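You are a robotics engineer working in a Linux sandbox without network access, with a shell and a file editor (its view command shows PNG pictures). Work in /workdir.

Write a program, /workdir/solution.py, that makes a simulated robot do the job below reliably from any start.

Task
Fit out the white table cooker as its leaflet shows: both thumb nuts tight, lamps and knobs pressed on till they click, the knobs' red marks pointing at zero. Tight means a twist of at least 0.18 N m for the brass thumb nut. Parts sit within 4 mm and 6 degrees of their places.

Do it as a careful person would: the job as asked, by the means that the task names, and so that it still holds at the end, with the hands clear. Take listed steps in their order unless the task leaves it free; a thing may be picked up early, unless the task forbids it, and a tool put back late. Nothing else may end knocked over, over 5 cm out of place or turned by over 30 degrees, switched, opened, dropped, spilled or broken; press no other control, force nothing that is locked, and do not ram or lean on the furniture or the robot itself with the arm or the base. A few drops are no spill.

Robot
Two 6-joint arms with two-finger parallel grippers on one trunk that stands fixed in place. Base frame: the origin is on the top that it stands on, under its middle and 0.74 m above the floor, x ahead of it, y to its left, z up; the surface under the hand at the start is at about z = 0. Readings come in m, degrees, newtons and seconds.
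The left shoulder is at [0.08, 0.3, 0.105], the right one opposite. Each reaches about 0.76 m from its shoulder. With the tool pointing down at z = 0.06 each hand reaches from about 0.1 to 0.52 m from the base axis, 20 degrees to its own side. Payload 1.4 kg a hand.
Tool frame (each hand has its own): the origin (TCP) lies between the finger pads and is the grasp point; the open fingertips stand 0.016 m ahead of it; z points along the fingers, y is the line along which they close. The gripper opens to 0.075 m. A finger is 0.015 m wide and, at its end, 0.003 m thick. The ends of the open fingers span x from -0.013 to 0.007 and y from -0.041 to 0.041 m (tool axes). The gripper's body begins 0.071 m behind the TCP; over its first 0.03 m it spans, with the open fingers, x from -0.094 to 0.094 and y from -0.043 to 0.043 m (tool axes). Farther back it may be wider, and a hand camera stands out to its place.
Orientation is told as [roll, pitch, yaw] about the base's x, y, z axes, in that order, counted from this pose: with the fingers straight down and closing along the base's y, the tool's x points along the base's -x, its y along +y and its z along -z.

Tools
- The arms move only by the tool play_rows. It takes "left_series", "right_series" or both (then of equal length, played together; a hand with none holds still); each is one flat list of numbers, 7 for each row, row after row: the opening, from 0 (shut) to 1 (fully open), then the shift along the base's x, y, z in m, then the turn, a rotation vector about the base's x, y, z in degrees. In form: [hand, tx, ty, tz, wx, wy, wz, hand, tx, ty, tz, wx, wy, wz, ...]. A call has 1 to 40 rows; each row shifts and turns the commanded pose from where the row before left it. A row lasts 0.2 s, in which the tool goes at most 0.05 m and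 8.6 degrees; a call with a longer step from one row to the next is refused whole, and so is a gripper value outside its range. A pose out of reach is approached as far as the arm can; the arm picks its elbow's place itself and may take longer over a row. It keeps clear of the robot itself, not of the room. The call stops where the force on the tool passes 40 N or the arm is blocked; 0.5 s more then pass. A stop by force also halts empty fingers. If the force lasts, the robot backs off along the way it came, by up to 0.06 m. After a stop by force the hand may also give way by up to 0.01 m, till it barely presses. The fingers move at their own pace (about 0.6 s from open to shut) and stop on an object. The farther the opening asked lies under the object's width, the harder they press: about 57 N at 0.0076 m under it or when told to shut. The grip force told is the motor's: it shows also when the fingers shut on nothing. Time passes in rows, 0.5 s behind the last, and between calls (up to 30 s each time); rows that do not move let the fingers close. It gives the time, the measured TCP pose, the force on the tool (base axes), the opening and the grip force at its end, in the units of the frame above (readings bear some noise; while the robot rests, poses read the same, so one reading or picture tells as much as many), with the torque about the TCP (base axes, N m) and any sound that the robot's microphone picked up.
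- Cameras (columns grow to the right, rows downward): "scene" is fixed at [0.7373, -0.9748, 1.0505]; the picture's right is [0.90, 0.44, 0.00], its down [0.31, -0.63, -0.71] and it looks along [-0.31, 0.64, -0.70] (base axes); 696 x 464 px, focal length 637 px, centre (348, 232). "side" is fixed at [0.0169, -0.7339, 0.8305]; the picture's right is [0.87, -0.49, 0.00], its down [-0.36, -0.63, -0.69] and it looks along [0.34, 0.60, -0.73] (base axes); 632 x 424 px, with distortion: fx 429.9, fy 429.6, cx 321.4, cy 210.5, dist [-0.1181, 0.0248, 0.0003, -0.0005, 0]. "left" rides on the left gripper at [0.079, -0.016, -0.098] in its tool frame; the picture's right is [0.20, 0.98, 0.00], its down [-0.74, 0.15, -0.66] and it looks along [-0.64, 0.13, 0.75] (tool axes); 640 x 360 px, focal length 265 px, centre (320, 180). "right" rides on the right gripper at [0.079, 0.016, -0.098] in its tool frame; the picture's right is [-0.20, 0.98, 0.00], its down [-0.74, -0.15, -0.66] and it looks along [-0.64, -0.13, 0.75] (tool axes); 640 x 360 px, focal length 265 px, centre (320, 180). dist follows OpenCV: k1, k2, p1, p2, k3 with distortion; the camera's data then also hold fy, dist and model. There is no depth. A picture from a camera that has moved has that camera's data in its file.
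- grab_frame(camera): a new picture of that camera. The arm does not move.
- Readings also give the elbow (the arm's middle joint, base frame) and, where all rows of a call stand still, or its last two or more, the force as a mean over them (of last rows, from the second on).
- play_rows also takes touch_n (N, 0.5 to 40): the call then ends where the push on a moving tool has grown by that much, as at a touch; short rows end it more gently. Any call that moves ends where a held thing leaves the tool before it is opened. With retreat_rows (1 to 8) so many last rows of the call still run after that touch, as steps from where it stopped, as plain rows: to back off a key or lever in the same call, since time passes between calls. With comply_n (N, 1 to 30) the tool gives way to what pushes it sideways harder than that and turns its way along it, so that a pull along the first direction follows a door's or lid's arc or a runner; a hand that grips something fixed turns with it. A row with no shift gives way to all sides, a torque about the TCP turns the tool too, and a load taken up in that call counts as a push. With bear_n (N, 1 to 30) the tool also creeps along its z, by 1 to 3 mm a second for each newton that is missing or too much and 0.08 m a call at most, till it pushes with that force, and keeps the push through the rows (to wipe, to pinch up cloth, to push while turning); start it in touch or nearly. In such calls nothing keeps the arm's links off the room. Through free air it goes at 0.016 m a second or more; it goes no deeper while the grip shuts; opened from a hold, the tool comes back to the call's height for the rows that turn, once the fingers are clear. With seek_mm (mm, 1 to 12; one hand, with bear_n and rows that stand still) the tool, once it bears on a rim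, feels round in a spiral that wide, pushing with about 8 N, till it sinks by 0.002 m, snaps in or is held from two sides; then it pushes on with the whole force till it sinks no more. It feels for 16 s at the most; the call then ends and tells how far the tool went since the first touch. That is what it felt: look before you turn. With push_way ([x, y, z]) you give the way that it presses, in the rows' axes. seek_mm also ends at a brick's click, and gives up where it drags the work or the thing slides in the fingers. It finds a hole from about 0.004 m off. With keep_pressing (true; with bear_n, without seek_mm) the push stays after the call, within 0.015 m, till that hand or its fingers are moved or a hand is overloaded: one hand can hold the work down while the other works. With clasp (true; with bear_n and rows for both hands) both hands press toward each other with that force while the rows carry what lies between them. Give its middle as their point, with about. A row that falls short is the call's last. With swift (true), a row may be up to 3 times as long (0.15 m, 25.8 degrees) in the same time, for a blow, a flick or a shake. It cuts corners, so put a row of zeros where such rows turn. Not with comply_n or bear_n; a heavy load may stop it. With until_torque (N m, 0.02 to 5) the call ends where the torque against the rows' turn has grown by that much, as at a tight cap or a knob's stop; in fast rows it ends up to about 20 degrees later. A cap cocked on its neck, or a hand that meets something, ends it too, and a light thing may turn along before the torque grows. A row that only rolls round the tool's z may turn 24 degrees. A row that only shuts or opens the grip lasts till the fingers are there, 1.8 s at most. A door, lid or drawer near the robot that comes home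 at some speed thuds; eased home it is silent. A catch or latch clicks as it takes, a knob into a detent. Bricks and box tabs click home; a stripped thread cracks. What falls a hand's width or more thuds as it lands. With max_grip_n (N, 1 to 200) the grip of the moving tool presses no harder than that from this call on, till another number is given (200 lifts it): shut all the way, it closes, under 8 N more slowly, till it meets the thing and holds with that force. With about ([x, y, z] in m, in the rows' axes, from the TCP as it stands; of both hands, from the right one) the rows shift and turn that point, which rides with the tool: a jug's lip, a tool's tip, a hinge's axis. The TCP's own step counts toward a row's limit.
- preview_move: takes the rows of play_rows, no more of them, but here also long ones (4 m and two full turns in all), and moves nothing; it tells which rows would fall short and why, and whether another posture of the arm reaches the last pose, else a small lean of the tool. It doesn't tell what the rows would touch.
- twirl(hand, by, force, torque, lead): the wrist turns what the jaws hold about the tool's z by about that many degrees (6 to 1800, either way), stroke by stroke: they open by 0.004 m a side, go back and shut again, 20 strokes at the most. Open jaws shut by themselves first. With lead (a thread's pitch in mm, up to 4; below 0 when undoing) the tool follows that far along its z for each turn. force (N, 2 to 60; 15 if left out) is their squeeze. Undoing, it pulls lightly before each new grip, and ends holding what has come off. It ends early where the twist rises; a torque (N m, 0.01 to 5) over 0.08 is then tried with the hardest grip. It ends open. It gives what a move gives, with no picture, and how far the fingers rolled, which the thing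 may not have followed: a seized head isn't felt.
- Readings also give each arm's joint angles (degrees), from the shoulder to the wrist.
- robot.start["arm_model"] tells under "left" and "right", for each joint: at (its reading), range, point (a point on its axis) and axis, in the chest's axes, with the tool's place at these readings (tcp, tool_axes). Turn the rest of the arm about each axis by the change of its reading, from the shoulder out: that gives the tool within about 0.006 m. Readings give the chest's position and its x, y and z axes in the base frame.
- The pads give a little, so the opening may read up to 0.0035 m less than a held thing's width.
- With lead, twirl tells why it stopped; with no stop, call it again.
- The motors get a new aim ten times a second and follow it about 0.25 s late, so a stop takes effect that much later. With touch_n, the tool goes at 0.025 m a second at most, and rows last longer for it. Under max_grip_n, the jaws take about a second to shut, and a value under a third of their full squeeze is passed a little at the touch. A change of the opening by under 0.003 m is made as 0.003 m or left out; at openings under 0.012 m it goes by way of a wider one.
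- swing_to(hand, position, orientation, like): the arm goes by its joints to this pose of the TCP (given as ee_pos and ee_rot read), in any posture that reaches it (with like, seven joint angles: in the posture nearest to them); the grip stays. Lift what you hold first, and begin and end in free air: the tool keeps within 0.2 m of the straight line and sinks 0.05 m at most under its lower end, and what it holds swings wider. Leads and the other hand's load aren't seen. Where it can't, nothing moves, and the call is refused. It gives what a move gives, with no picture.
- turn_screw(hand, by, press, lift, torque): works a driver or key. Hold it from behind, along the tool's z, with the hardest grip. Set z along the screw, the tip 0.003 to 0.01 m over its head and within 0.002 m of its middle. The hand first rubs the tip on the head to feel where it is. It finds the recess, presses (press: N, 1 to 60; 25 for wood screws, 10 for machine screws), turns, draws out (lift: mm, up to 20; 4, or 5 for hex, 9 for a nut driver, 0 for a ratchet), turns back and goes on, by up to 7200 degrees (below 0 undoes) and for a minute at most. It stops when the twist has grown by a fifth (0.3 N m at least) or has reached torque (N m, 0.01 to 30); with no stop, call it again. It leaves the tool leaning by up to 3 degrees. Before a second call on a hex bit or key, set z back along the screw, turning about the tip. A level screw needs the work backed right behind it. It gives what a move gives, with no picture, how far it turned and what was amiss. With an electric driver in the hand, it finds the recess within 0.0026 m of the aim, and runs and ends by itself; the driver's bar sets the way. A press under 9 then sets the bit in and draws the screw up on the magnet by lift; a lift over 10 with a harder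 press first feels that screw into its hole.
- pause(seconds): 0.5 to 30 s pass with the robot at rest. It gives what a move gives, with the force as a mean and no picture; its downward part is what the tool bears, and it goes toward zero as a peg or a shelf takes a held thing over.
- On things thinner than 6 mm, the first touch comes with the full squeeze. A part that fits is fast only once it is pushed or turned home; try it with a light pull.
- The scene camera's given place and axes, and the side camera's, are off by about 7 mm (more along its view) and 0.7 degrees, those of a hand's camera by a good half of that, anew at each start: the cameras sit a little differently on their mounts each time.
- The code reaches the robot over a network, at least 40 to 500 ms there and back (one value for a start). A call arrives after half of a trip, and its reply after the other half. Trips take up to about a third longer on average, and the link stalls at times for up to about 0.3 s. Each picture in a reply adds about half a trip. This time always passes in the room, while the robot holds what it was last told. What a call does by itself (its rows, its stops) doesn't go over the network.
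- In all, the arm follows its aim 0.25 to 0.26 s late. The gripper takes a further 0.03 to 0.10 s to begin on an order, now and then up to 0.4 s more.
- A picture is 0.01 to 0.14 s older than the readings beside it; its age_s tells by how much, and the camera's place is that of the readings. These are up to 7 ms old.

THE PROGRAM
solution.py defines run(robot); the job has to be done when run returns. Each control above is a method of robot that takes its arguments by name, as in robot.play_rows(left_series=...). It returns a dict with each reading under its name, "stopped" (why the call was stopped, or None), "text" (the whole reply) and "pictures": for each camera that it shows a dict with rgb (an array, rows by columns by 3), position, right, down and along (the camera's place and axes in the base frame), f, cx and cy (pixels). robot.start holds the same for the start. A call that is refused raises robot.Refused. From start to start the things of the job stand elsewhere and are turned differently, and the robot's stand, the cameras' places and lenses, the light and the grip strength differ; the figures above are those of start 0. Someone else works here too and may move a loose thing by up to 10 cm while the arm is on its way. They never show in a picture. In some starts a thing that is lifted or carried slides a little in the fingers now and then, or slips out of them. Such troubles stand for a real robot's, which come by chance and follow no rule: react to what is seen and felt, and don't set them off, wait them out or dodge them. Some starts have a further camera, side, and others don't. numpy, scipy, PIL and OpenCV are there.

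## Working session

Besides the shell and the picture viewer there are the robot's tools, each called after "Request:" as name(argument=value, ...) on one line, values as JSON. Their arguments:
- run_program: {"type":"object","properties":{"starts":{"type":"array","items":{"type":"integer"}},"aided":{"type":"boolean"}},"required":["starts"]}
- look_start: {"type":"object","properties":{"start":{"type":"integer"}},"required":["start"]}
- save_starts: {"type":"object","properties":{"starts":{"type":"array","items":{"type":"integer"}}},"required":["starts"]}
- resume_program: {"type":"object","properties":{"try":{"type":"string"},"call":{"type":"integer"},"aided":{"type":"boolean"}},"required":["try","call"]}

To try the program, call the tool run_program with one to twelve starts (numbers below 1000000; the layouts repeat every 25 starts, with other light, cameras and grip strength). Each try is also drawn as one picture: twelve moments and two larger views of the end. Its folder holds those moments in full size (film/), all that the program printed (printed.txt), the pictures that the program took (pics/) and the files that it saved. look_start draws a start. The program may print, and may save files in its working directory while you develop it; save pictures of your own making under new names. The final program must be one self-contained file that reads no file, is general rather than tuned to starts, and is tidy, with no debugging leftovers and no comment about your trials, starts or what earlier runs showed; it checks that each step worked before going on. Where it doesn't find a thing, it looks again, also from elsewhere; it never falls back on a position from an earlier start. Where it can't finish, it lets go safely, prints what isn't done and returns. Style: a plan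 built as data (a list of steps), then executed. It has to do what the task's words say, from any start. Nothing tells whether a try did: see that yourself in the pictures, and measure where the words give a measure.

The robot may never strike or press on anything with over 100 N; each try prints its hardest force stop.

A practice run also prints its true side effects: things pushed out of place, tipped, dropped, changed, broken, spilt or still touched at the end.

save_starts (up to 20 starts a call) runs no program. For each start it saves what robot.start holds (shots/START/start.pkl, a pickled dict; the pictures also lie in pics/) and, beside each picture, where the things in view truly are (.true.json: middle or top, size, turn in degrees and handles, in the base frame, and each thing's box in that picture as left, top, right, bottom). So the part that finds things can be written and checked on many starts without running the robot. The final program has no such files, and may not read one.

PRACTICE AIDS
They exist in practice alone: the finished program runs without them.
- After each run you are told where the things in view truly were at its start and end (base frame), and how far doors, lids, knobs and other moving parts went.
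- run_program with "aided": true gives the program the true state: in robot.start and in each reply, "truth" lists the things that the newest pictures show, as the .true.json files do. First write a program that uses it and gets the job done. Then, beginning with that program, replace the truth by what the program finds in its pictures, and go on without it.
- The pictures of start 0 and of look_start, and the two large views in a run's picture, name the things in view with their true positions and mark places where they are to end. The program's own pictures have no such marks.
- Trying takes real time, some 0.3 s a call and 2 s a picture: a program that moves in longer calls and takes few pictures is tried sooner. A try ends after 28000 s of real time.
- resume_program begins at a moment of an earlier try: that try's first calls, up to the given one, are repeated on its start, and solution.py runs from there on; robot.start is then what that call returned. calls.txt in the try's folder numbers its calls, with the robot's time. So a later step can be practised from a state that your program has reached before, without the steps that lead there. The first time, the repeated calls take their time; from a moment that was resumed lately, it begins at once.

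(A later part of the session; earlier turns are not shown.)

View /workdir/v/a.png

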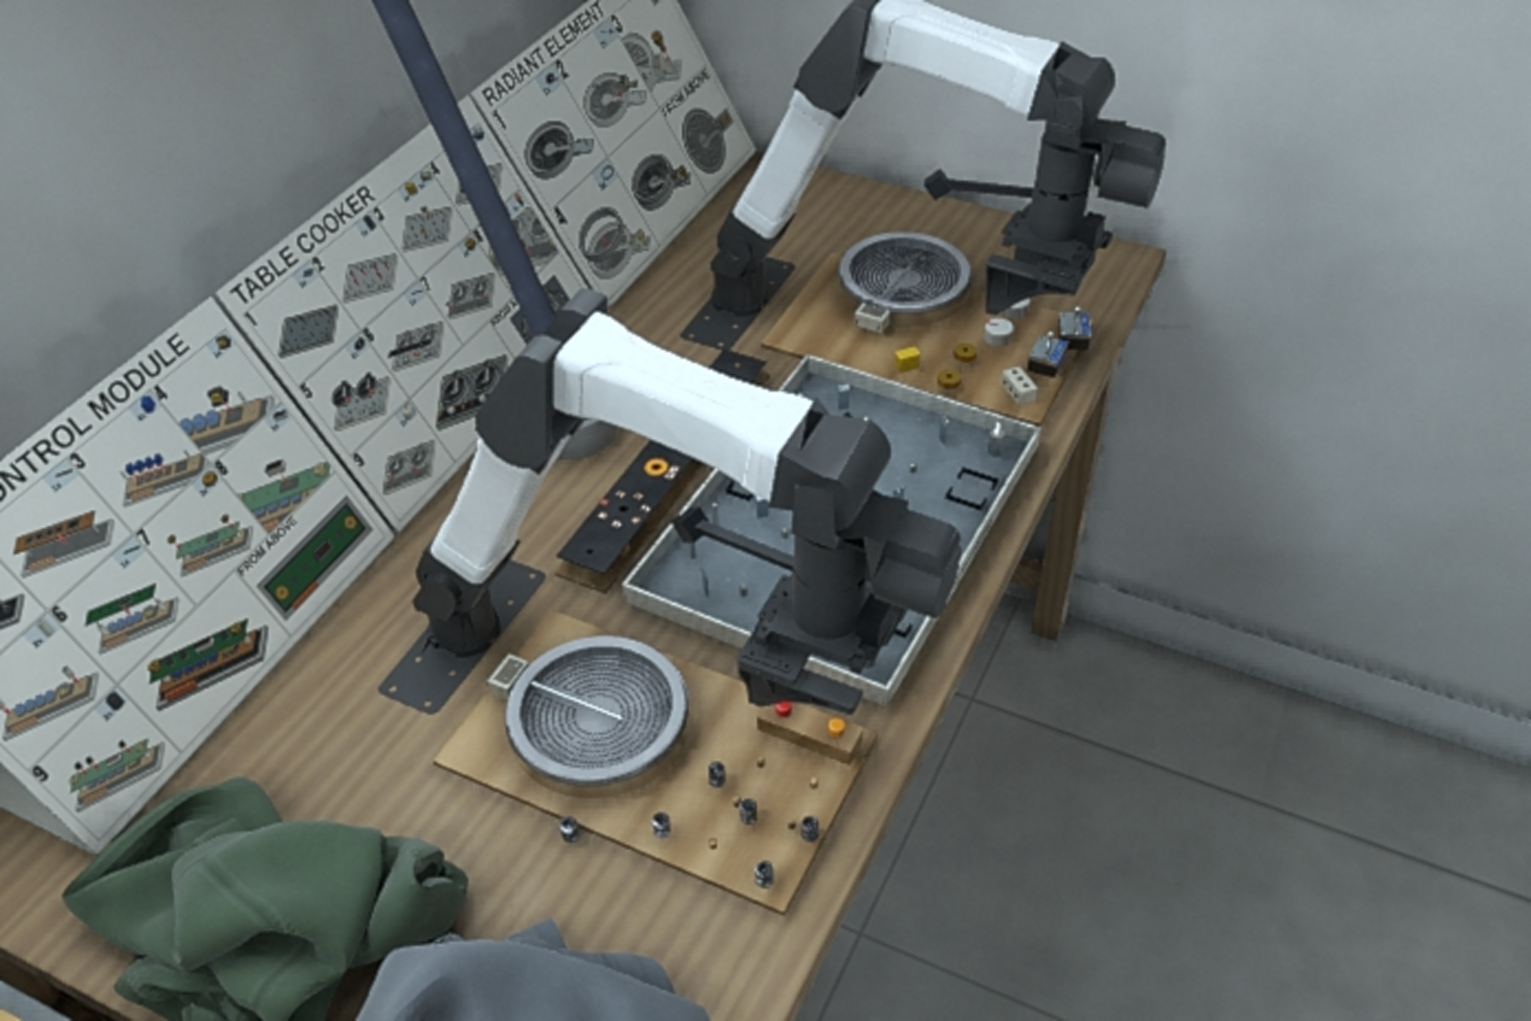

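View /workdir/v/b.png

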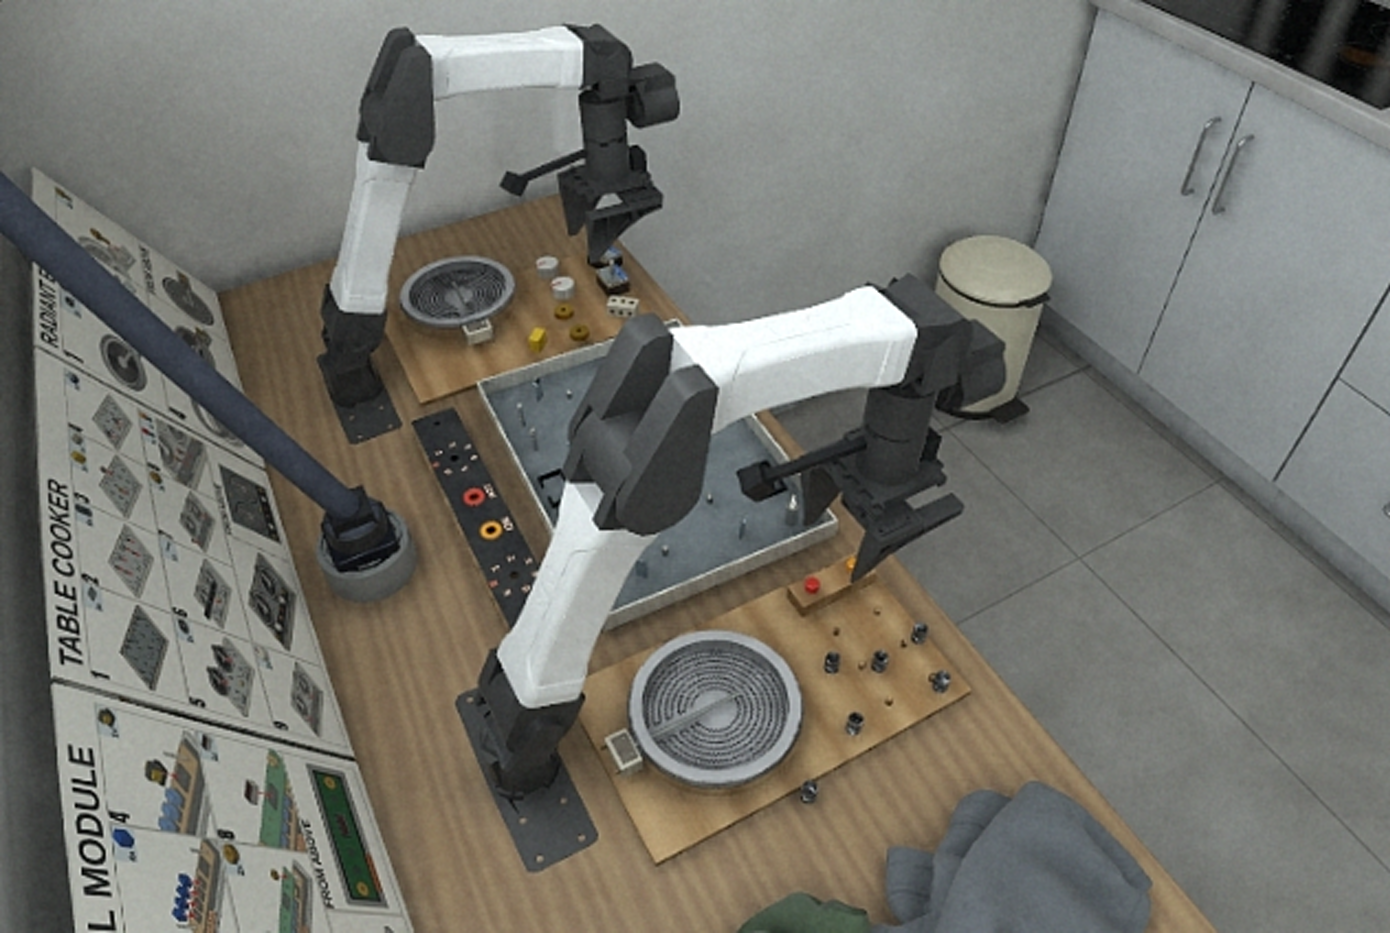

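View /workdir/v/c.png

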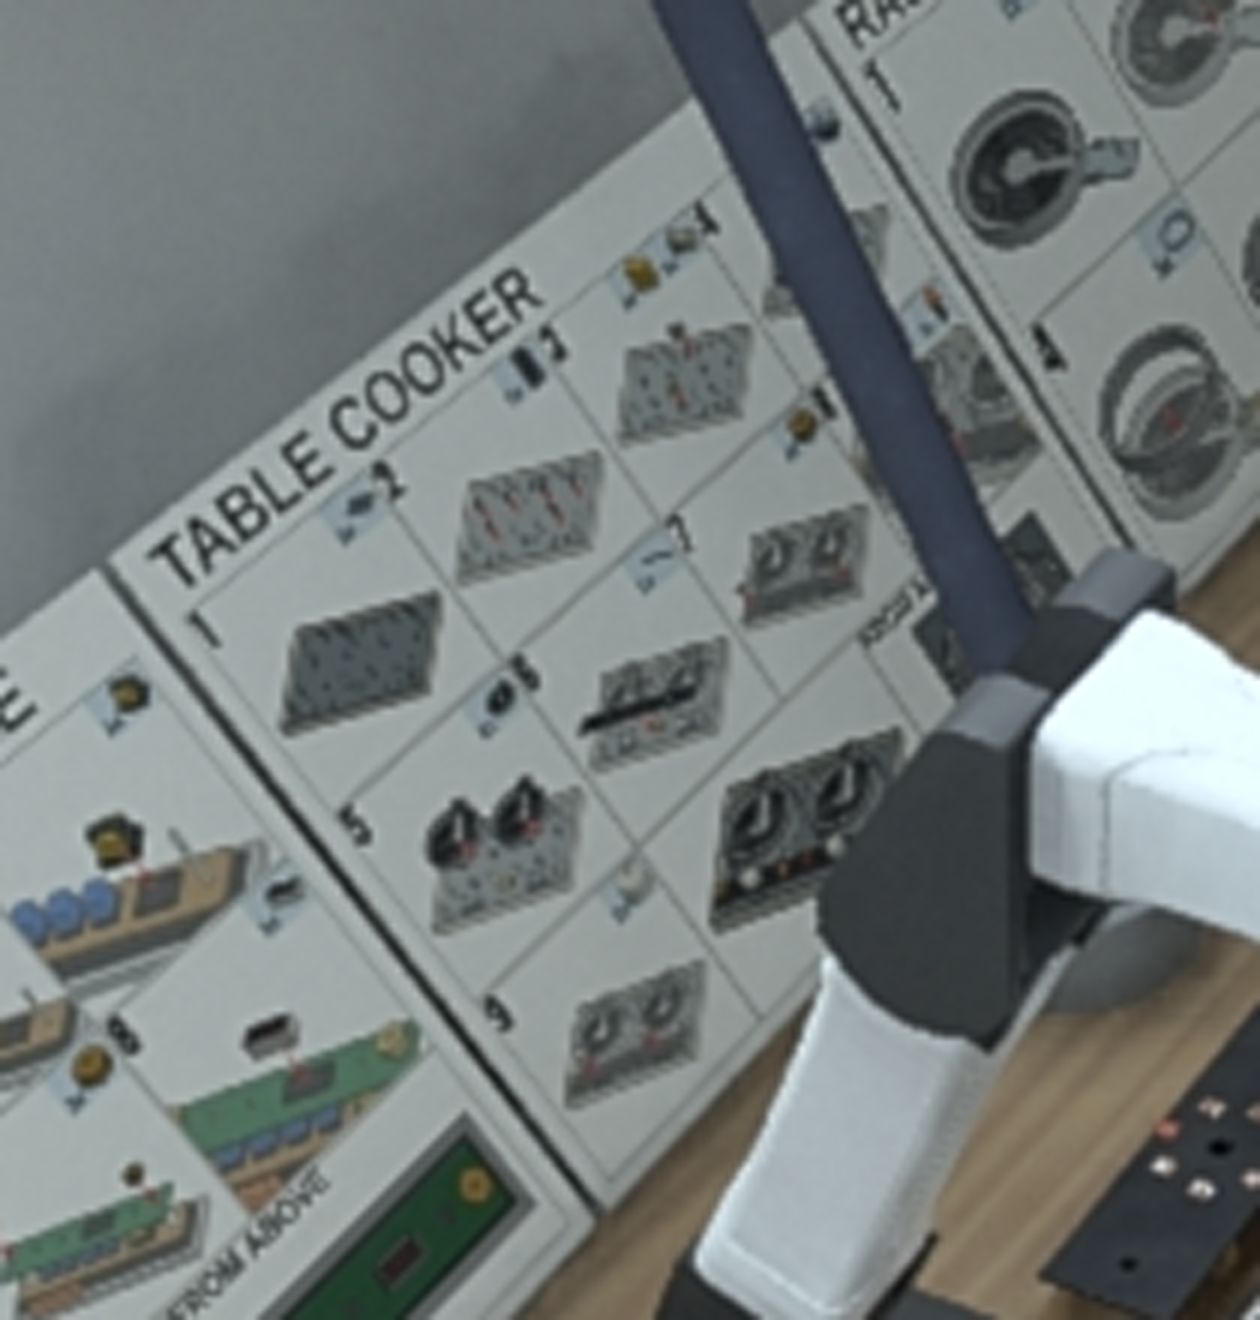

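```bash
cd /workdir; python3 -c "
import cv2,numpy as np
for k in range(0,25,6):
    ims=[cv2.resize(cv2.imread(f'shots/{i}/pics/000_scene.png'),(696,464)) for i in range(k,min(k+6,25))]
    while len(ims)<6: ims.append(ims[0]*0)
    cv2.imwrite(f'v/m{k}.png',np.vstack([np.hstack(ims[:2]),np.hstack(ims[2:4]),np.hstack(ims[4:])]))
for i in range(25):
    import json,glob
    print(i,[ (p.split('_')[-1],cv2.imread(p).shape) for p in sorted(glob.glob(f'shots/{i}/pics/*.png'))])
    d=json.load(open(f'shots/{i}/pics/000_scene.json')); print(d)
"
```

```text
0 [('left.png', (360, 640, 3)), ('right.png', (360, 640, 3)), ('scene.png', (464, 696, 3)), ('side.png', (424, 632, 3))]
{'position': [0.7373, -0.9748, 1.0505], 'right': [0.8965, 0.443, 0.0], 'down': [0.3116, -0.6306, -0.7108], 'along': [-0.3149, 0.6372, -0.7034], 'f': 637.4, 'cx': 348.0, 'cy': 232.0, 'age_s': 0.046}
1 [('left.png', (360, 640, 3)), ('right.png', (360, 640, 3)), ('scene.png', (464, 696, 3)), ('side.png', (424, 632, 3))]
{'position': [0.3901, -0.7213, 0.7548], 'right': [0.9893, 0.1457, 0.0], 'down': [0.1082, -0.7345, -0.6699], 'along': [-0.0976, 0.6627, -0.7425], 'f': 490.2, 'cx': 348.0, 'cy': 232.0, 'age_s': 0.05}
2 [('left.png', (360, 640, 3)), ('right.png', (360, 640, 3)), ('scene.png', (464, 696, 3)), ('side.png', (424, 632, 3))]
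{'position': [1.1215, -1.0686, 0.4626], 'right': [0.8085, 0.5885, 0.0], 'down': [0.1566, -0.2151, -0.964], 'along': [-0.5673, 0.7794, -0.266], 'f': 637.4, 'cx': 348.0, 'cy': 232.0, 'age_s': 0.108}
3 [('left.png', (360, 640, 3)), ('right.png', (360, 640, 3)), ('scene.png', (464, 696, 3)), ('side.png', (424, 632, 3))]
{'position': [0.7552, -0.9994, 0.9423], 'right': [0.912, 0.4102, 0.0], 'down': [0.2689, -0.598, -0.755], 'along': [-0.3097, 0.6886, -0.6557], 'f': 637.4, 'cx': 348.0, 'cy': 232.0, 'age_s': 0.101}
4 [('left.png', (360, 640, 3)), ('right.png', (360, 640, 3)), ('scene.png', (464, 696, 3)), ('side.png', (424, 632, 3))]
{'position': [0.7169, -0.7047, 0.7014], 'right': [0.9062, 0.4227, 0.0], 'down': [0.278, -0.596, -0.7533], 'along': [-0.3185, 0.6827, -0.6577], 'f': 507.7, 'cx': 348.0, 'cy': 232.0, 'age_s': 0.072}
5 [('left.png', (360, 640, 3)), ('right.png', (360, 640, 3)), ('scene.png', (464, 696, 3)), ('side.png', (424, 632, 3))]
{'position': [0.9197, -0.7499, 0.4543], 'right': [0.7988, 0.6016, 0.0], 'down': [0.2393, -0.3176, -0.9175], 'along': [-0.552, 0.7329, -0.3977], 'f': 584.9, 'cx': 348.0, 'cy': 232.0, 'age_s': 0.07}
6 [('left.png', (360, 640, 3)), ('right.png', (360, 640, 3)), ('scene.png', (464, 696, 3)), ('side.png', (424, 632, 3))]
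{'position': [0.9907, -0.6968, 0.4148], 'right': [0.7251, 0.6887, 0.0], 'down': [0.2449, -0.2578, -0.9346], 'along': [-0.6437, 0.6777, -0.3556], 'f': 591.8, 'cx': 348.0, 'cy': 232.0, 'age_s': 0.014}
7 [('left.png', (360, 640, 3)), ('right.png', (360, 640, 3)), ('scene.png', (464, 696, 3)), ('side.png', (424, 632, 3))]
{'position': [0.9838, -0.6946, 0.3212], 'right': [0.7133, 0.7008, 0.0], 'down': [0.155, -0.1578, -0.9752], 'along': [-0.6835, 0.6957, -0.2212], 'f': 530.3, 'cx': 348.0, 'cy': 232.0, 'age_s': 0.068}
8 [('left.png', (360, 640, 3)), ('right.png', (360, 640, 3)), ('scene.png', (464, 696, 3)), ('side.png', (424, 632, 3))]
{'position': [0.4211, -0.7826, 0.8071], 'right': [0.9842, 0.1771, 0.0], 'down': [0.1315, -0.7311, -0.6695], 'along': [-0.1185, 0.6589, -0.7428], 'f': 475.3, 'cx': 348.0, 'cy': 232.0, 'age_s': 0.086}
9 [('left.png', (360, 640, 3)), ('right.png', (360, 640, 3)), ('scene.png', (464, 696, 3)), ('side.png', (424, 632, 3))]
{'position': [0.8421, -0.6396, 1.1777], 'right': [0.7906, 0.6124, 0.0], 'down': [0.5028, -0.6492, -0.5707], 'along': [-0.3495, 0.4512, -0.8212], 'f': 637.4, 'cx': 348.0, 'cy': 232.0, 'age_s': 0.084}
10 [('left.png', (360, 640, 3)), ('right.png', (360, 640, 3)), ('scene.png', (464, 696, 3)), ('side.png', (424, 632, 3))]
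{'position': [0.5586, -1.0242, 1.0289], 'right': [0.9658, 0.2594, 0.0], 'down': [0.182, -0.6779, -0.7123], 'along': [-0.1847, 0.6879, -0.7019], 'f': 637.4, 'cx': 348.0, 'cy': 232.0, 'age_s': 0.054}
11 [('left.png', (360, 640, 3)), ('right.png', (360, 640, 3)), ('scene.png', (464, 696, 3)), ('side.png', (424, 632, 3))]
{'position': [0.6451, -0.7585, 1.1739], 'right': [0.914, 0.4058, 0.0], 'down': [0.3361, -0.7569, -0.5605], 'along': [-0.2275, 0.5123, -0.8281], 'f': 637.4, 'cx': 348.0, 'cy': 232.0, 'age_s': 0.127}
12 [('left.png', (360, 640, 3)), ('right.png', (360, 640, 3)), ('scene.png', (464, 696, 3)), ('side.png', (424, 632, 3))]
{'position': [0.6628, -1.0716, 0.9255], 'right': [0.9378, 0.3473, 0.0], 'down': [0.2193, -0.5922, -0.7754], 'along': [-0.2693, 0.7271, -0.6315], 'f': 637.4, 'cx': 348.0, 'cy': 232.0, 'age_s': 0.04}
13 [('left.png', (360, 640, 3)), ('right.png', (360, 640, 3)), ('scene.png', (464, 696, 3)), ('side.png', (424, 632, 3))]
{'position': [0.9786, -0.606, 0.5158], 'right': [0.7218, 0.6921, 0.0], 'down': [0.313, -0.3264, -0.8919], 'along': [-0.6173, 0.6438, -0.4522], 'f': 574.5, 'cx': 348.0, 'cy': 232.0, 'age_s': 0.108}
14 [('left.png', (360, 640, 3)), ('right.png', (360, 640, 3)), ('scene.png', (464, 696, 3)), ('side.png', (424, 632, 3))]
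{'position': [-0.164, -0.5912, 0.7519], 'right': [0.7644, -0.6447, 0.0], 'down': [-0.4315, -0.5117, -0.7429], 'along': [0.479, 0.5679, -0.6694], 'f': 536.4, 'cx': 348.0, 'cy': 232.0, 'age_s': 0.036}
15 [('left.png', (360, 640, 3)), ('right.png', (360, 640, 3)), ('scene.png', (464, 696, 3)), ('side.png', (424, 632, 3))]
{'position': [1.0447, -0.6981, 0.4921], 'right': [0.7465, 0.6654, 0.0], 'down': [0.272, -0.3052, -0.9126], 'along': [-0.6072, 0.6813, -0.4088], 'f': 577.1, 'cx': 348.0, 'cy': 232.0, 'age_s': 0.092}
16 [('left.png', (360, 640, 3)), ('right.png', (360, 640, 3)), ('scene.png', (464, 696, 3)), ('side.png', (424, 632, 3))]
{'position': [-0.1071, -0.6098, 0.746], 'right': [0.776, -0.6307, 0.0], 'down': [-0.4281, -0.5268, -0.7343], 'along': [0.4631, 0.5698, -0.6788], 'f': 530.6, 'cx': 348.0, 'cy': 232.0, 'age_s': 0.116}
17 [('left.png', (360, 640, 3)), ('right.png', (360, 640, 3)), ('scene.png', (464, 696, 3)), ('side.png', (424, 632, 3))]
{'position': [0.8584, -0.5512, 0.7581], 'right': [0.7433, 0.6689, 0.0], 'down': [0.483, -0.5368, -0.6918], 'along': [-0.4628, 0.5142, -0.7221], 'f': 479.8, 'cx': 348.0, 'cy': 232.0, 'age_s': 0.062}
18 [('left.png', (360, 640, 3)), ('right.png', (360, 640, 3)), ('scene.png', (464, 696, 3)), ('side.png', (424, 632, 3))]
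{'position': [0.9667, -0.6094, 0.746], 'right': [0.758, 0.6522, 0.0], 'down': [0.4039, -0.4694, -0.7852], 'along': [-0.5121, 0.5952, -0.6192], 'f': 590.7, 'cx': 348.0, 'cy': 232.0, 'age_s': 0.041}
19 [('left.png', (360, 640, 3)), ('right.png', (360, 640, 3)), ('scene.png', (464, 696, 3)), ('side.png', (424, 632, 3))]
{'position': [0.9816, -1.0102, 0.5836], 'right': [0.816, 0.578, 0.0], 'down': [0.2177, -0.3074, -0.9263], 'along': [-0.5354, 0.7559, -0.3767], 'f': 637.4, 'cx': 348.0, 'cy': 232.0, 'age_s': 0.13}
20 [('left.png', (360, 640, 3)), ('right.png', (360, 640, 3)), ('scene.png', (464, 696, 3)), ('side.png', (424, 632, 3))]
{'position': [0.3466, -0.8749, 0.5214], 'right': [0.9981, 0.061, 0.0], 'down': [0.0319, -0.5218, -0.8525], 'along': [-0.052, 0.8509, -0.5228], 'f': 569.3, 'cx': 348.0, 'cy': 232.0, 'age_s': 0.044}
21 [('left.png', (360, 640, 3)), ('right.png', (360, 640, 3)), ('scene.png', (464, 696, 3)), ('side.png', (424, 632, 3))]
{'position': [0.8224, -0.9063, 0.3393], 'right': [0.8739, 0.486, 0.0], 'down': [0.1345, -0.2418, -0.961], 'along': [-0.4671, 0.8398, -0.2766], 'f': 637.4, 'cx': 348.0, 'cy': 232.0, 'age_s': 0.095}
22 [('left.png', (360, 640, 3)), ('right.png', (360, 640, 3)), ('scene.png', (464, 696, 3)), ('side.png', (424, 632, 3))]
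{'position': [0.1672, -0.9695, 0.353], 'right': [0.9856, -0.1692, 0.0], 'down': [-0.0482, -0.2811, -0.9585], 'along': [0.1621, 0.9447, -0.2852], 'f': 573.0, 'cx': 348.0, 'cy': 232.0, 'age_s': 0.092}
23 [('left.png', (360, 640, 3)), ('right.png', (360, 640, 3)), ('scene.png', (464, 696, 3)), ('side.png', (424, 632, 3))]
{'position': [0.7292, -0.8523, 1.0743], 'right': [0.8841, 0.4673, 0.0], 'down': [0.3563, -0.6741, -0.6471], 'along': [-0.3024, 0.5721, -0.7624], 'f': 637.4, 'cx': 348.0, 'cy': 232.0, 'age_s': 0.096}
24 [('left.png', (360, 640, 3)), ('right.png', (360, 640, 3)), ('scene.png', (464, 696, 3)), ('side.png', (424, 632, 3))]
{'position': [0.6172, -1.0004, 0.9676], 'right': [0.9518, 0.3068, 0.0], 'down': [0.2087, -0.6476, -0.7328], 'along': [-0.2248, 0.6975, -0.6804], 'f': 637.4, 'cx': 348.0, 'cy': 232.0, 'age_s': 0.034}
```

View /workdir/v/m0.png

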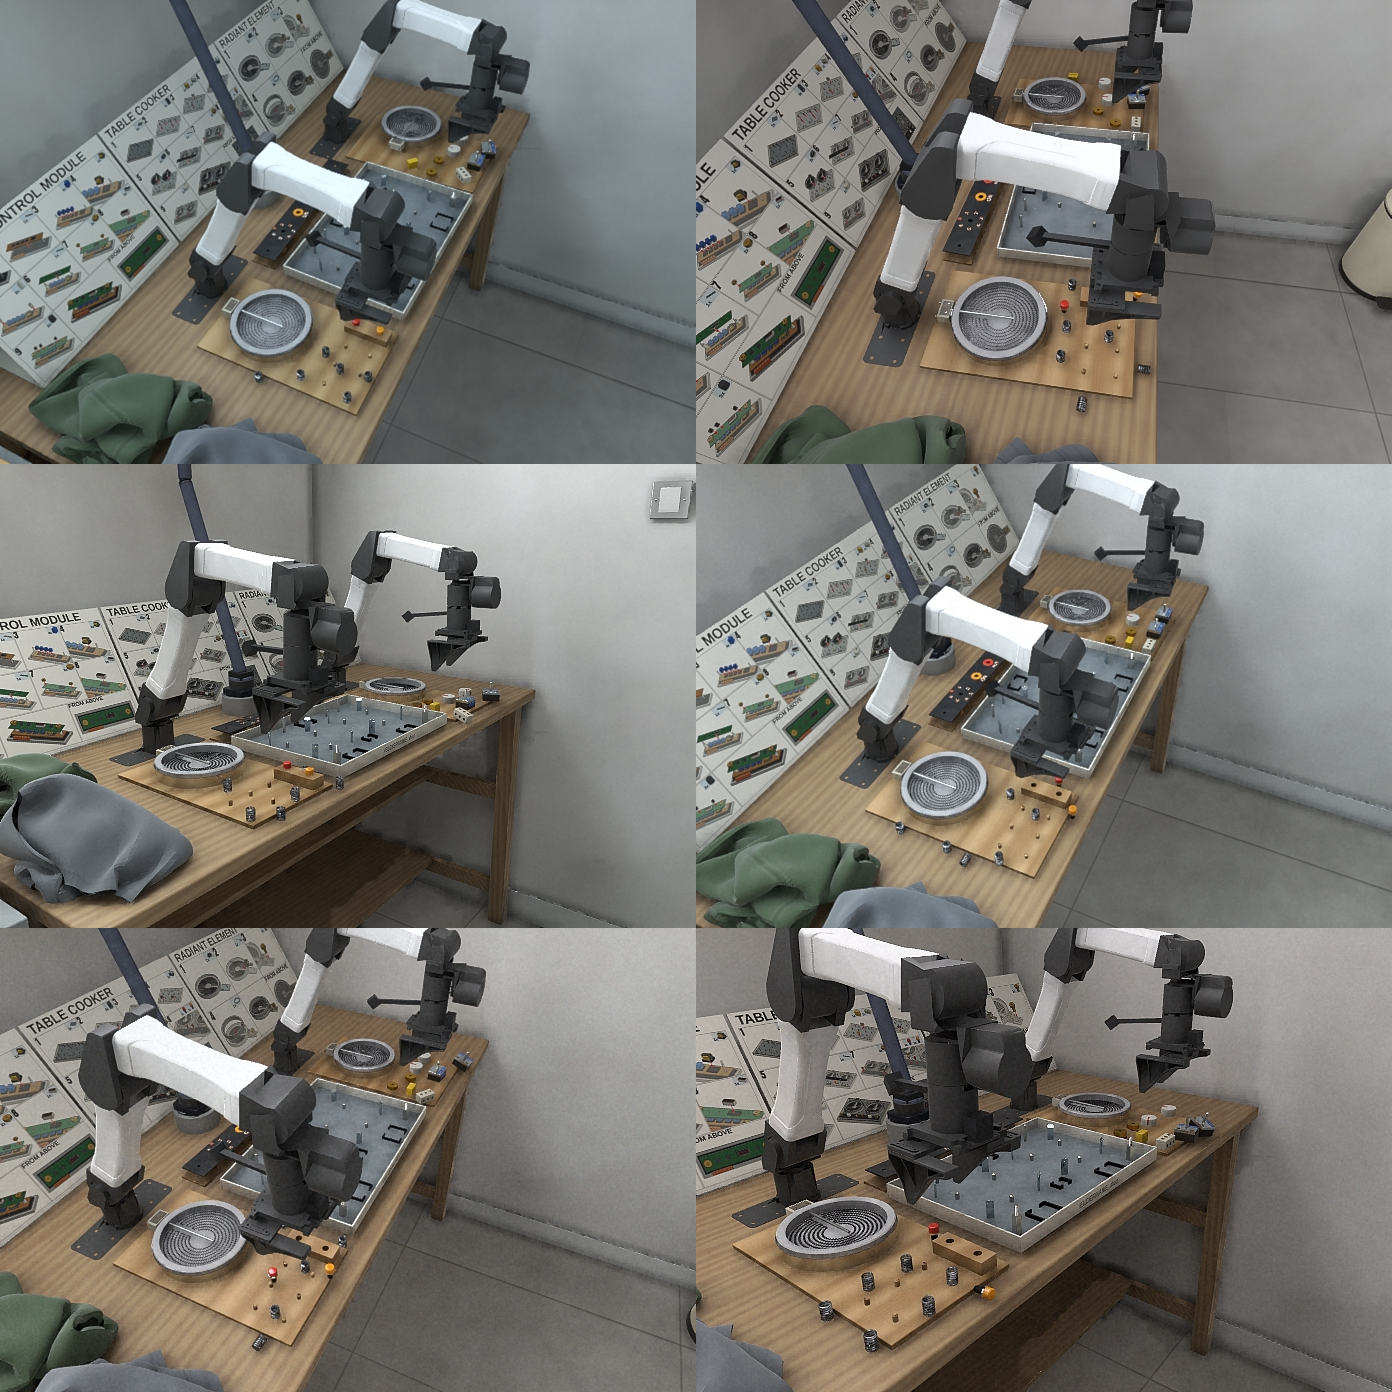

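View /workdir/v/m6.png

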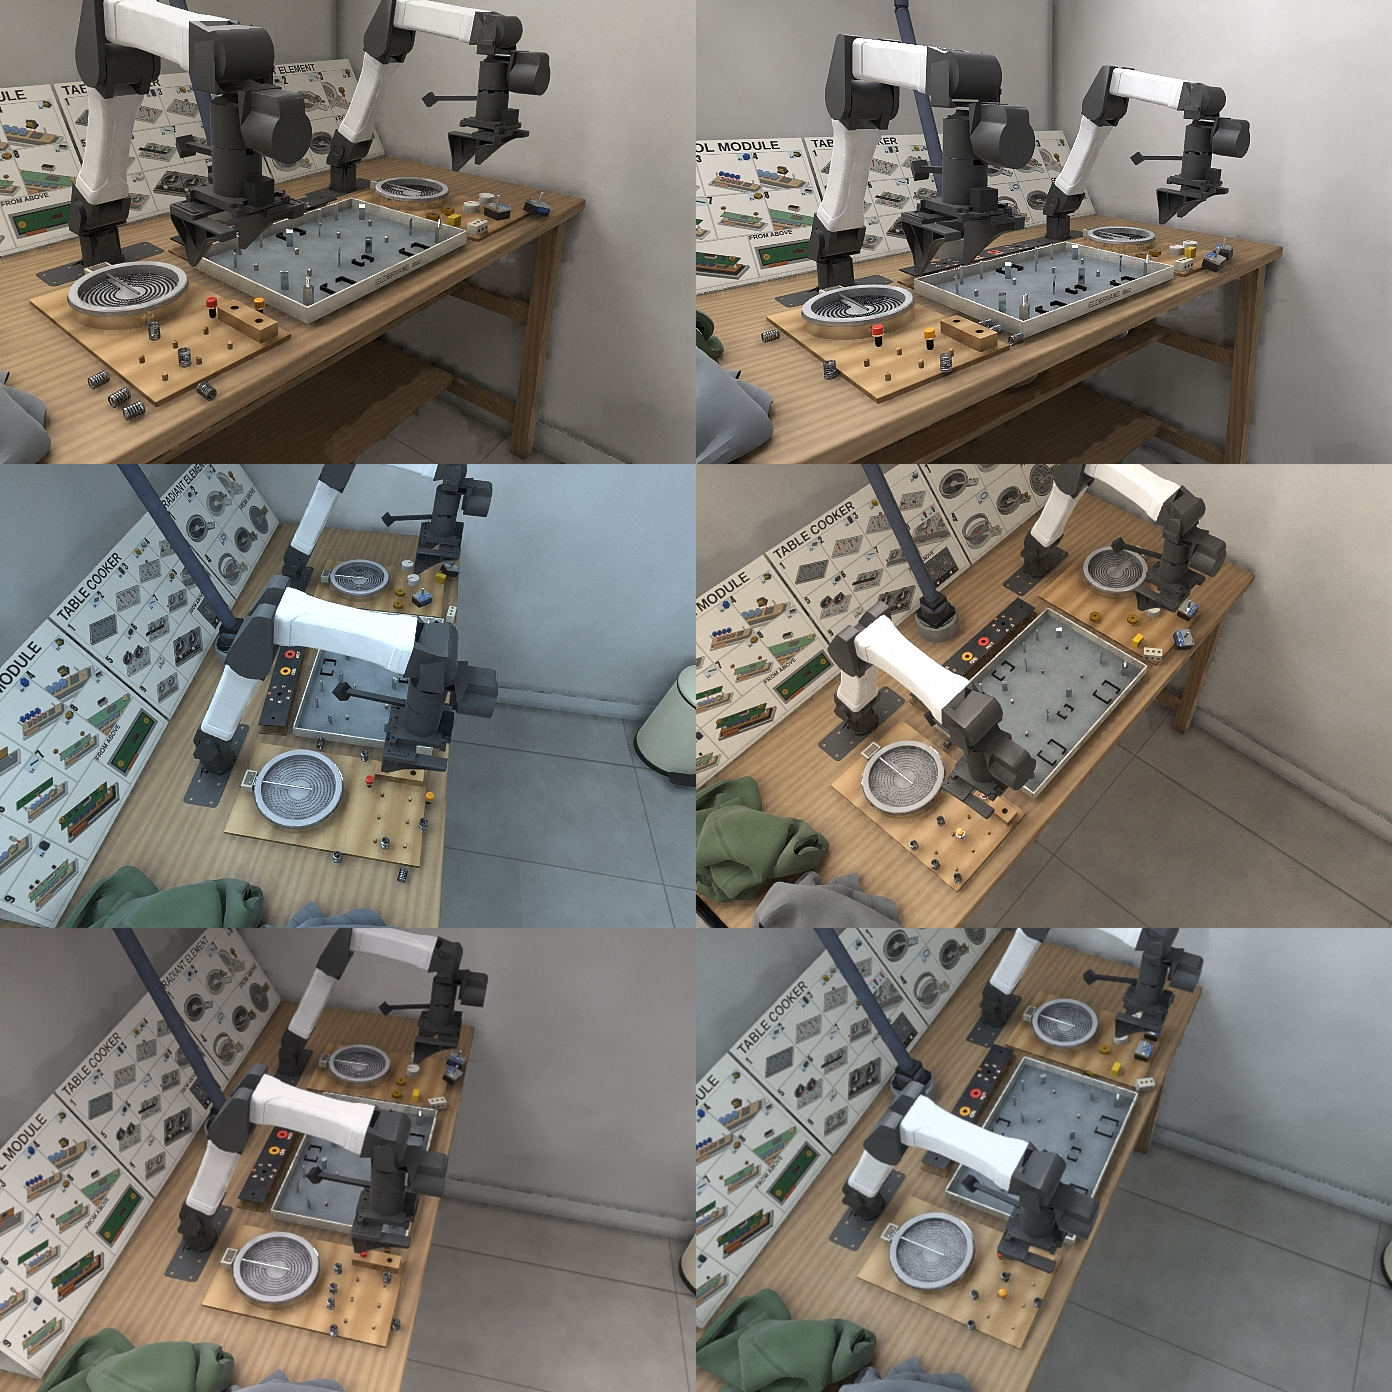

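Request:
look_start(start=1)

```text
t: 0.0
left_ee_pos: [0.3965, 0.296, 0.1208]
left_ee_rot: [-0.4, 0.5, 0.1]
left_contact_force: [0.7, -0.1, -0.2]
left_moment: [0.03, -0.02, 0.0]
left_grip_width: 0.0749
left_grip_force: 0.0
left_joint angles: [0.4, 24.8, 0.0, 75.3, 80.4, 89.6, 0.5]
left_elbow: [0.191, 0.2991, 0.3451]
right_ee_pos: [0.3962, -0.2958, 0.1241]
right_ee_rot: [0.4, 1.2, -0.2]
right_contact_force: [-0.1, -0.1, 0.2]
right_moment: [-0.01, 0.01, 0.05]
right_grip_width: 0.0749
right_grip_force: 0.0
right_joint angles: [0.4, 25.5, 0.0, 73.7, 82.0, 89.5, 0.6]
right_elbow: [0.1941, -0.2989, 0.3431]
chest position: [-0.0002, -0.0001, 0.105]
chest axes: [[1.0, 0.0, 0.0], [0.0, 1.0, 0.0], [0.0, 0.0, 1.0]]
pictures: runs/003_start1/pics/000_scene.png, runs/003_start1/pics/000_right.png, runs/003_start1/pics/000_left.png, runs/003_start1/pics/000_side.png
```

```bash
cd /workdir; python3 -c "
import json,glob
for i in range(25):
    seen={}
    for p in sorted(glob.glob(f'shots/{i}/pics/*.true.json')):
        for t in json.load(open(p))['things']:
            seen[(t['name'],tuple(t['centre']))]=t
    print('---',i)
    last=None
    for k in sorted(seen):
        t=seen[k]
        ex={a:b for a,b in t.items() if a not in ('name','centre','size','yaw','tilt','foot_top_z','box')}
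        if k[0]!=last: print(('' if last is None else '\n')+'  '+k[0][-12:],end=': ')
        last=k[0]
        print(*[int(round(c*1000)) for c in t['centre']],'y%d'%t['yaw'],('T%d'%t['tilt'] if t['tilt'] else ''),ex or '',end=' | ')
    print()
" > v/layouts.txt; head -150 v/layouts.txt
```

```text
--- 0
  ss thumb nut: 359 244 15 y-90   | 
  control knob: 381 354 17 y90   | 
  ontrol panel: 131 -10 26 y90   | 
  oker element: 229 -345 23 y180   | 240 390 23 y-92   | 
  gy regulator: 449 328 32 y90   | 463 388 32 y111   | 
  rminal block: 436 266 18 y138   | 
  pport spring: 277 -455 10 y159   | 349 -421 18 y59   | 368 -355 18 y-138   | 410 -377 18 y119   | 449 -426 18 y131   | 465 -370 18 y-118   | 
  or capacitor: 303 255 19 y-132   | 
  e cooker pan: 335 -5 27 y88   | 
--- 1
  ss thumb nut: 406 304 15 y150   | 
  control knob: 381 404 17 y90   | 
  ontrol panel: 140 16 26 y86   | 
  oker element: 229 -295 23 y180   | 229 380 23 y180   | 
  gy regulator: 454 401 32 y-170   | 462 465 32 y-52   | 
  rminal block: 456 304 18 y90   | 
  pport spring: 355 -347 18 y-158   | 357 -202 18 y-101   | 358 -290 18 y177   | 398 -417 7 y174 T90  | 431 -298 18 y26   | 493 -343 7 y88 T90  | 
  or capacitor: 275 513 8 y-2 T90  | 
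  e cooker pan: 346 56 27 y90   | 
--- 2
  ss thumb nut: 359 244 15 y-90   | 
  control knob: 392 348 17 y130   | 
  ontrol panel: 131 -10 26 y90   | 
  oker element: 229 -345 23 y180   | 229 330 23 y180   | 
  gy regulator: 449 328 32 y90   | 469 433 32 y-150   | 
  rminal block: 486 240 16 y166 T15  | 
  pport spring: 348 -377 18 y158   | 404 -236 10 y44   | 460 -434 18 y17   | 467 -336 18 y-89   | 485 -392 10 y-46   | 486 -239 10 y45   | 
  or capacitor: 407 248 19 y90   | 
  e cooker pan: 326 -10 27 y90   | 
--- 3
  ss thumb nut: 359 244 15 y-90   | 
  control knob: 381 354 17 y90   | 
  ontrol panel: 134 -2 26 y90   | 
  oker element: 229 -345 23 y180   | 229 330 23 y180   | 
  gy regulator: 449 328 32 y90   | 449 402 32 y90   | 
  rminal block: 456 254 18 y90   | 
  pport spring: 212 -455 10 y-12   | 311 -455 10 y-78   | 353 -463 7 y2 T90  | 361 -306 18 y96   | 408 -442 18 y-12   | 425 -330 18 y-44   | 
  or capacitor: 407 248 19 y90   | 
  e cooker pan: 333 4 27 y90   | 
--- 4
  ss thumb nut: 360 308 15 y-91   | 
  control knob: 383 417 17 y89   | 
  ontrol panel: 128 19 26 y87   | 
  oker element: 229 -295 23 y180   | 231 396 23 y179   | 
  gy regulator: 442 408 32 y84   | 489 493 30 y170 T18  | 
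  e pilot lamp: 474 -262 22 y109   | 
  rminal block: 448 298 18 y-124   | 
  pport spring: 356 -257 18 y-101   | 430 -362 18 y88   | 430 -267 18 y-127   | 431 -411 7 y-2 T90  | 461 -187 10 y91   | 
  or capacitor: 408 311 19 y89   | 
  e cooker pan: 326 40 27 y90   | 
--- 5
  ss thumb nut: 359 244 15 y-90   | 
  control knob: 370 348 17 y-159   | 
  ontrol panel: 131 -10 26 y90   | 
  oker element: 229 -345 23 y180   | 229 330 23 y180   | 
  gy regulator: 472 316 32 y-171   | 483 373 30 y150 T17  | 
  rminal block: 456 254 18 y90   | 
  pport spring: 369 -454 10 y-36   | 371 -394 18 y140   | 378 -338 18 y31   | 447 -323 18 y-90   | 454 -455 10 y-154   | 468 -382 18 y40   | 
  or capacitor: 407 248 19 y90   | 
  e cooker pan: 326 -10 27 y90   | 
--- 6
  ss thumb nut: 359 244 15 y-90   | 
  control knob: 381 354 17 y90   | 
  ontrol panel: 131 -10 26 y90   | 
  oker element: 229 -345 23 y180   | 229 330 23 y180   | 
  gy regulator: 439 358 32 y161   | 486 447 28 y66 T15  | 
  rminal block: 456 254 18 y90   | 
  pport spring: 356 -375 18 y-102   | 390 -467 7 y-174 T90  | 437 -382 18 y-140   | 438 -467 7 y-172 T90  | 471 -468 7 y174 T90  | 499 -394 7 y91 T90  | 
  or capacitor: 407 248 19 y90   | 
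  e cooker pan: 326 -7 27 y90   | 
--- 7
  ss thumb nut: 359 244 15 y-90   | 
  control knob: 381 354 17 y90   | 
  ontrol panel: 131 -10 26 y90   | 
  oker element: 229 -345 23 y180   | 229 330 23 y180   | 
  gy regulator: 470 400 32 y-78   | 493 318 28 y-82 T15  | 
  rminal block: 456 254 18 y90   | 
  pport spring: 210 -467 7 y-176 T90  | 376 -454 10 y-150   | 395 -224 7 y175 T90  | 424 -228 7 y-177 T90  | 467 -225 7 y-2 T90  | 475 -351 18 y81   | 
  or capacitor: 420 345 19 y94   | 
  e cooker pan: 326 -10 27 y90   | 
--- 8
  ss thumb nut: 359 244 15 y-90   | 
  control knob: 388 365 17 y125   | 
  ontrol panel: 133 -27 26 y95   | 
  oker element: 229 -345 23 y180   | 229 330 23 y-180   | 
  gy regulator: 419 278 32 y43   | 491 432 29 y-153 T18  | 
  rminal block: 500 237 11 y82 T90  | 
  pport spring: 254 -224 7 y-178 T90  | 336 -455 10 y-47   | 349 -247 18 y43   | 413 -419 18 y-40   | 449 -464 7 y-8 T90  | 475 -371 18 y129   | 
  or capacitor: 463 381 19 y-17   | 
  e cooker pan: 337 -11 27 y90   | 
--- 9
  ss thumb nut: 284 248 15 y-147   | 
  control knob: 381 354 17 y90   | 
  ontrol panel: 131 -10 26 y90   | 
  oker element: 229 -345 23 y180   | 239 410 23 y83   | 
  gy regulator: 449 402 32 y90   | 491 318 29 y-41 T12  | 
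  rminal block: 456 237 18 y-148   | 
  pport spring: 246 -225 7 y0 T90  | 355 -432 18 y138   | 356 -272 18 y-25   | 360 -365 18 y137   | 413 -434 18 y-128   | 463 -427 18 y-46   | 
  or capacitor: 407 248 19 y90   | 
  e cooker pan: 326 -10 27 y90   | 
--- 10
  ss thumb nut: 359 244 15 y-90   | 
  control knob: 381 354 17 y90   | 
  ontrol panel: 131 -10 26 y90   | 
  oker element: 229 -345 23 y180   | 229 330 23 y180   | 
  gy regulator: 487 355 29 y-108 T17  | 488 425 29 y-8 T16  | 
  rminal block: 463 232 18 y28   | 
  pport spring: 354 -312 18 y-29   | 357 -358 18 y113   | 361 -391 18 y102   | 381 -443 18 y-55   | 450 -310 18 y156   | 486 -399 10 y177   | 
  or capacitor: 407 248 19 y90   | 
  e cooker pan: 326 -10 27 y90   | 
--- 11
  ss thumb nut: 352 212 12 y-7 T90  | 
  control knob: 381 354 17 y90   | 
  ontrol panel: 140 14 26 y91   | 
  oker element: 229 -345 23 y180   | 229 330 23 y180   | 
  gy regulator: 449 328 32 y90   | 449 402 32 y90   | 
  rminal block: 484 235 16 y-136 T17  | 
  pport spring: 355 -390 18 y165   | 376 -444 18 y90   | 392 -248 18 y-13   | 393 -334 18 y59   | 444 -228 7 y-1 T90  | 471 -355 18 y-148   | 
  or capacitor: 407 248 19 y90   | 
  e cooker pan: 340 -13 27 y91   | 
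--- 12
  ss thumb nut: 399 251 15 y14   | 
  control knob: 381 354 17 y90   | 
  ontrol panel: 131 -10 26 y90   | 
  oker element: 229 -345 23 y180   | 229 330 23 y180   | 
  gy regulator: 450 430 32 y-176   | 487 319 29 y-107 T17  | 
  rminal block: 456 254 18 y90   | 
  pport spring: 349 -406 18 y-146   | 353 -327 18 y10   | 430 -228 7 y-1 T90  | 442 -403 18 y-174   | 484 -413 10 y-98   | 493 -379 7 y88 T90  | 
  or capacitor: 292 451 8 y170 T90  | 
  e cooker pan: 326 -10 27 y90   | 
--- 13
  ss thumb nut: 359 244 15 y-90   | 
  control knob: 396 345 17 y-83   | 
  ontrol panel: 131 -10 26 y90   | 
  oker element: 229 -345 23 y180   | 229 330 23 y180   | 
  gy regulator: 449 328 32 y90   | 449 402 32 y90   | 
  rminal block: 464 275 18 y-166   | 
  pport spring: 355 -353 18 y-75   | 366 -315 18 y17   | 417 -335 18 y95   | 439 -224 7 y175 T90  | 445 -385 18 y-160   | 486 -295 10 y-72   | 
  or capacitor: 482 215 11 y0   | 
  e cooker pan: 326 -10 27 y90   | 
--- 14
  ss thumb nut: 424 224 10 y-111 T49  | 
  control knob: 381 359 17 y92   | 
  ontrol panel: 129 -4 26 y92   | 
  oker element: 229 -345 23 y180   | 230 330 23 y-178   | 
  gy regulator: 450 336 32 y92   | 486 396 29 y-103 T18  | 
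  rminal block: 460 262 18 y92   | 
  pport spring: 349 -235 10 y87   | 361 -455 10 y89   | 394 -388 18 y-104   | 407 -444 18 y-131   | 430 -355 18 y57   | 493 -316 7 y90 T90  | 
  or capacitor: 403 278 19 y173   | 
```

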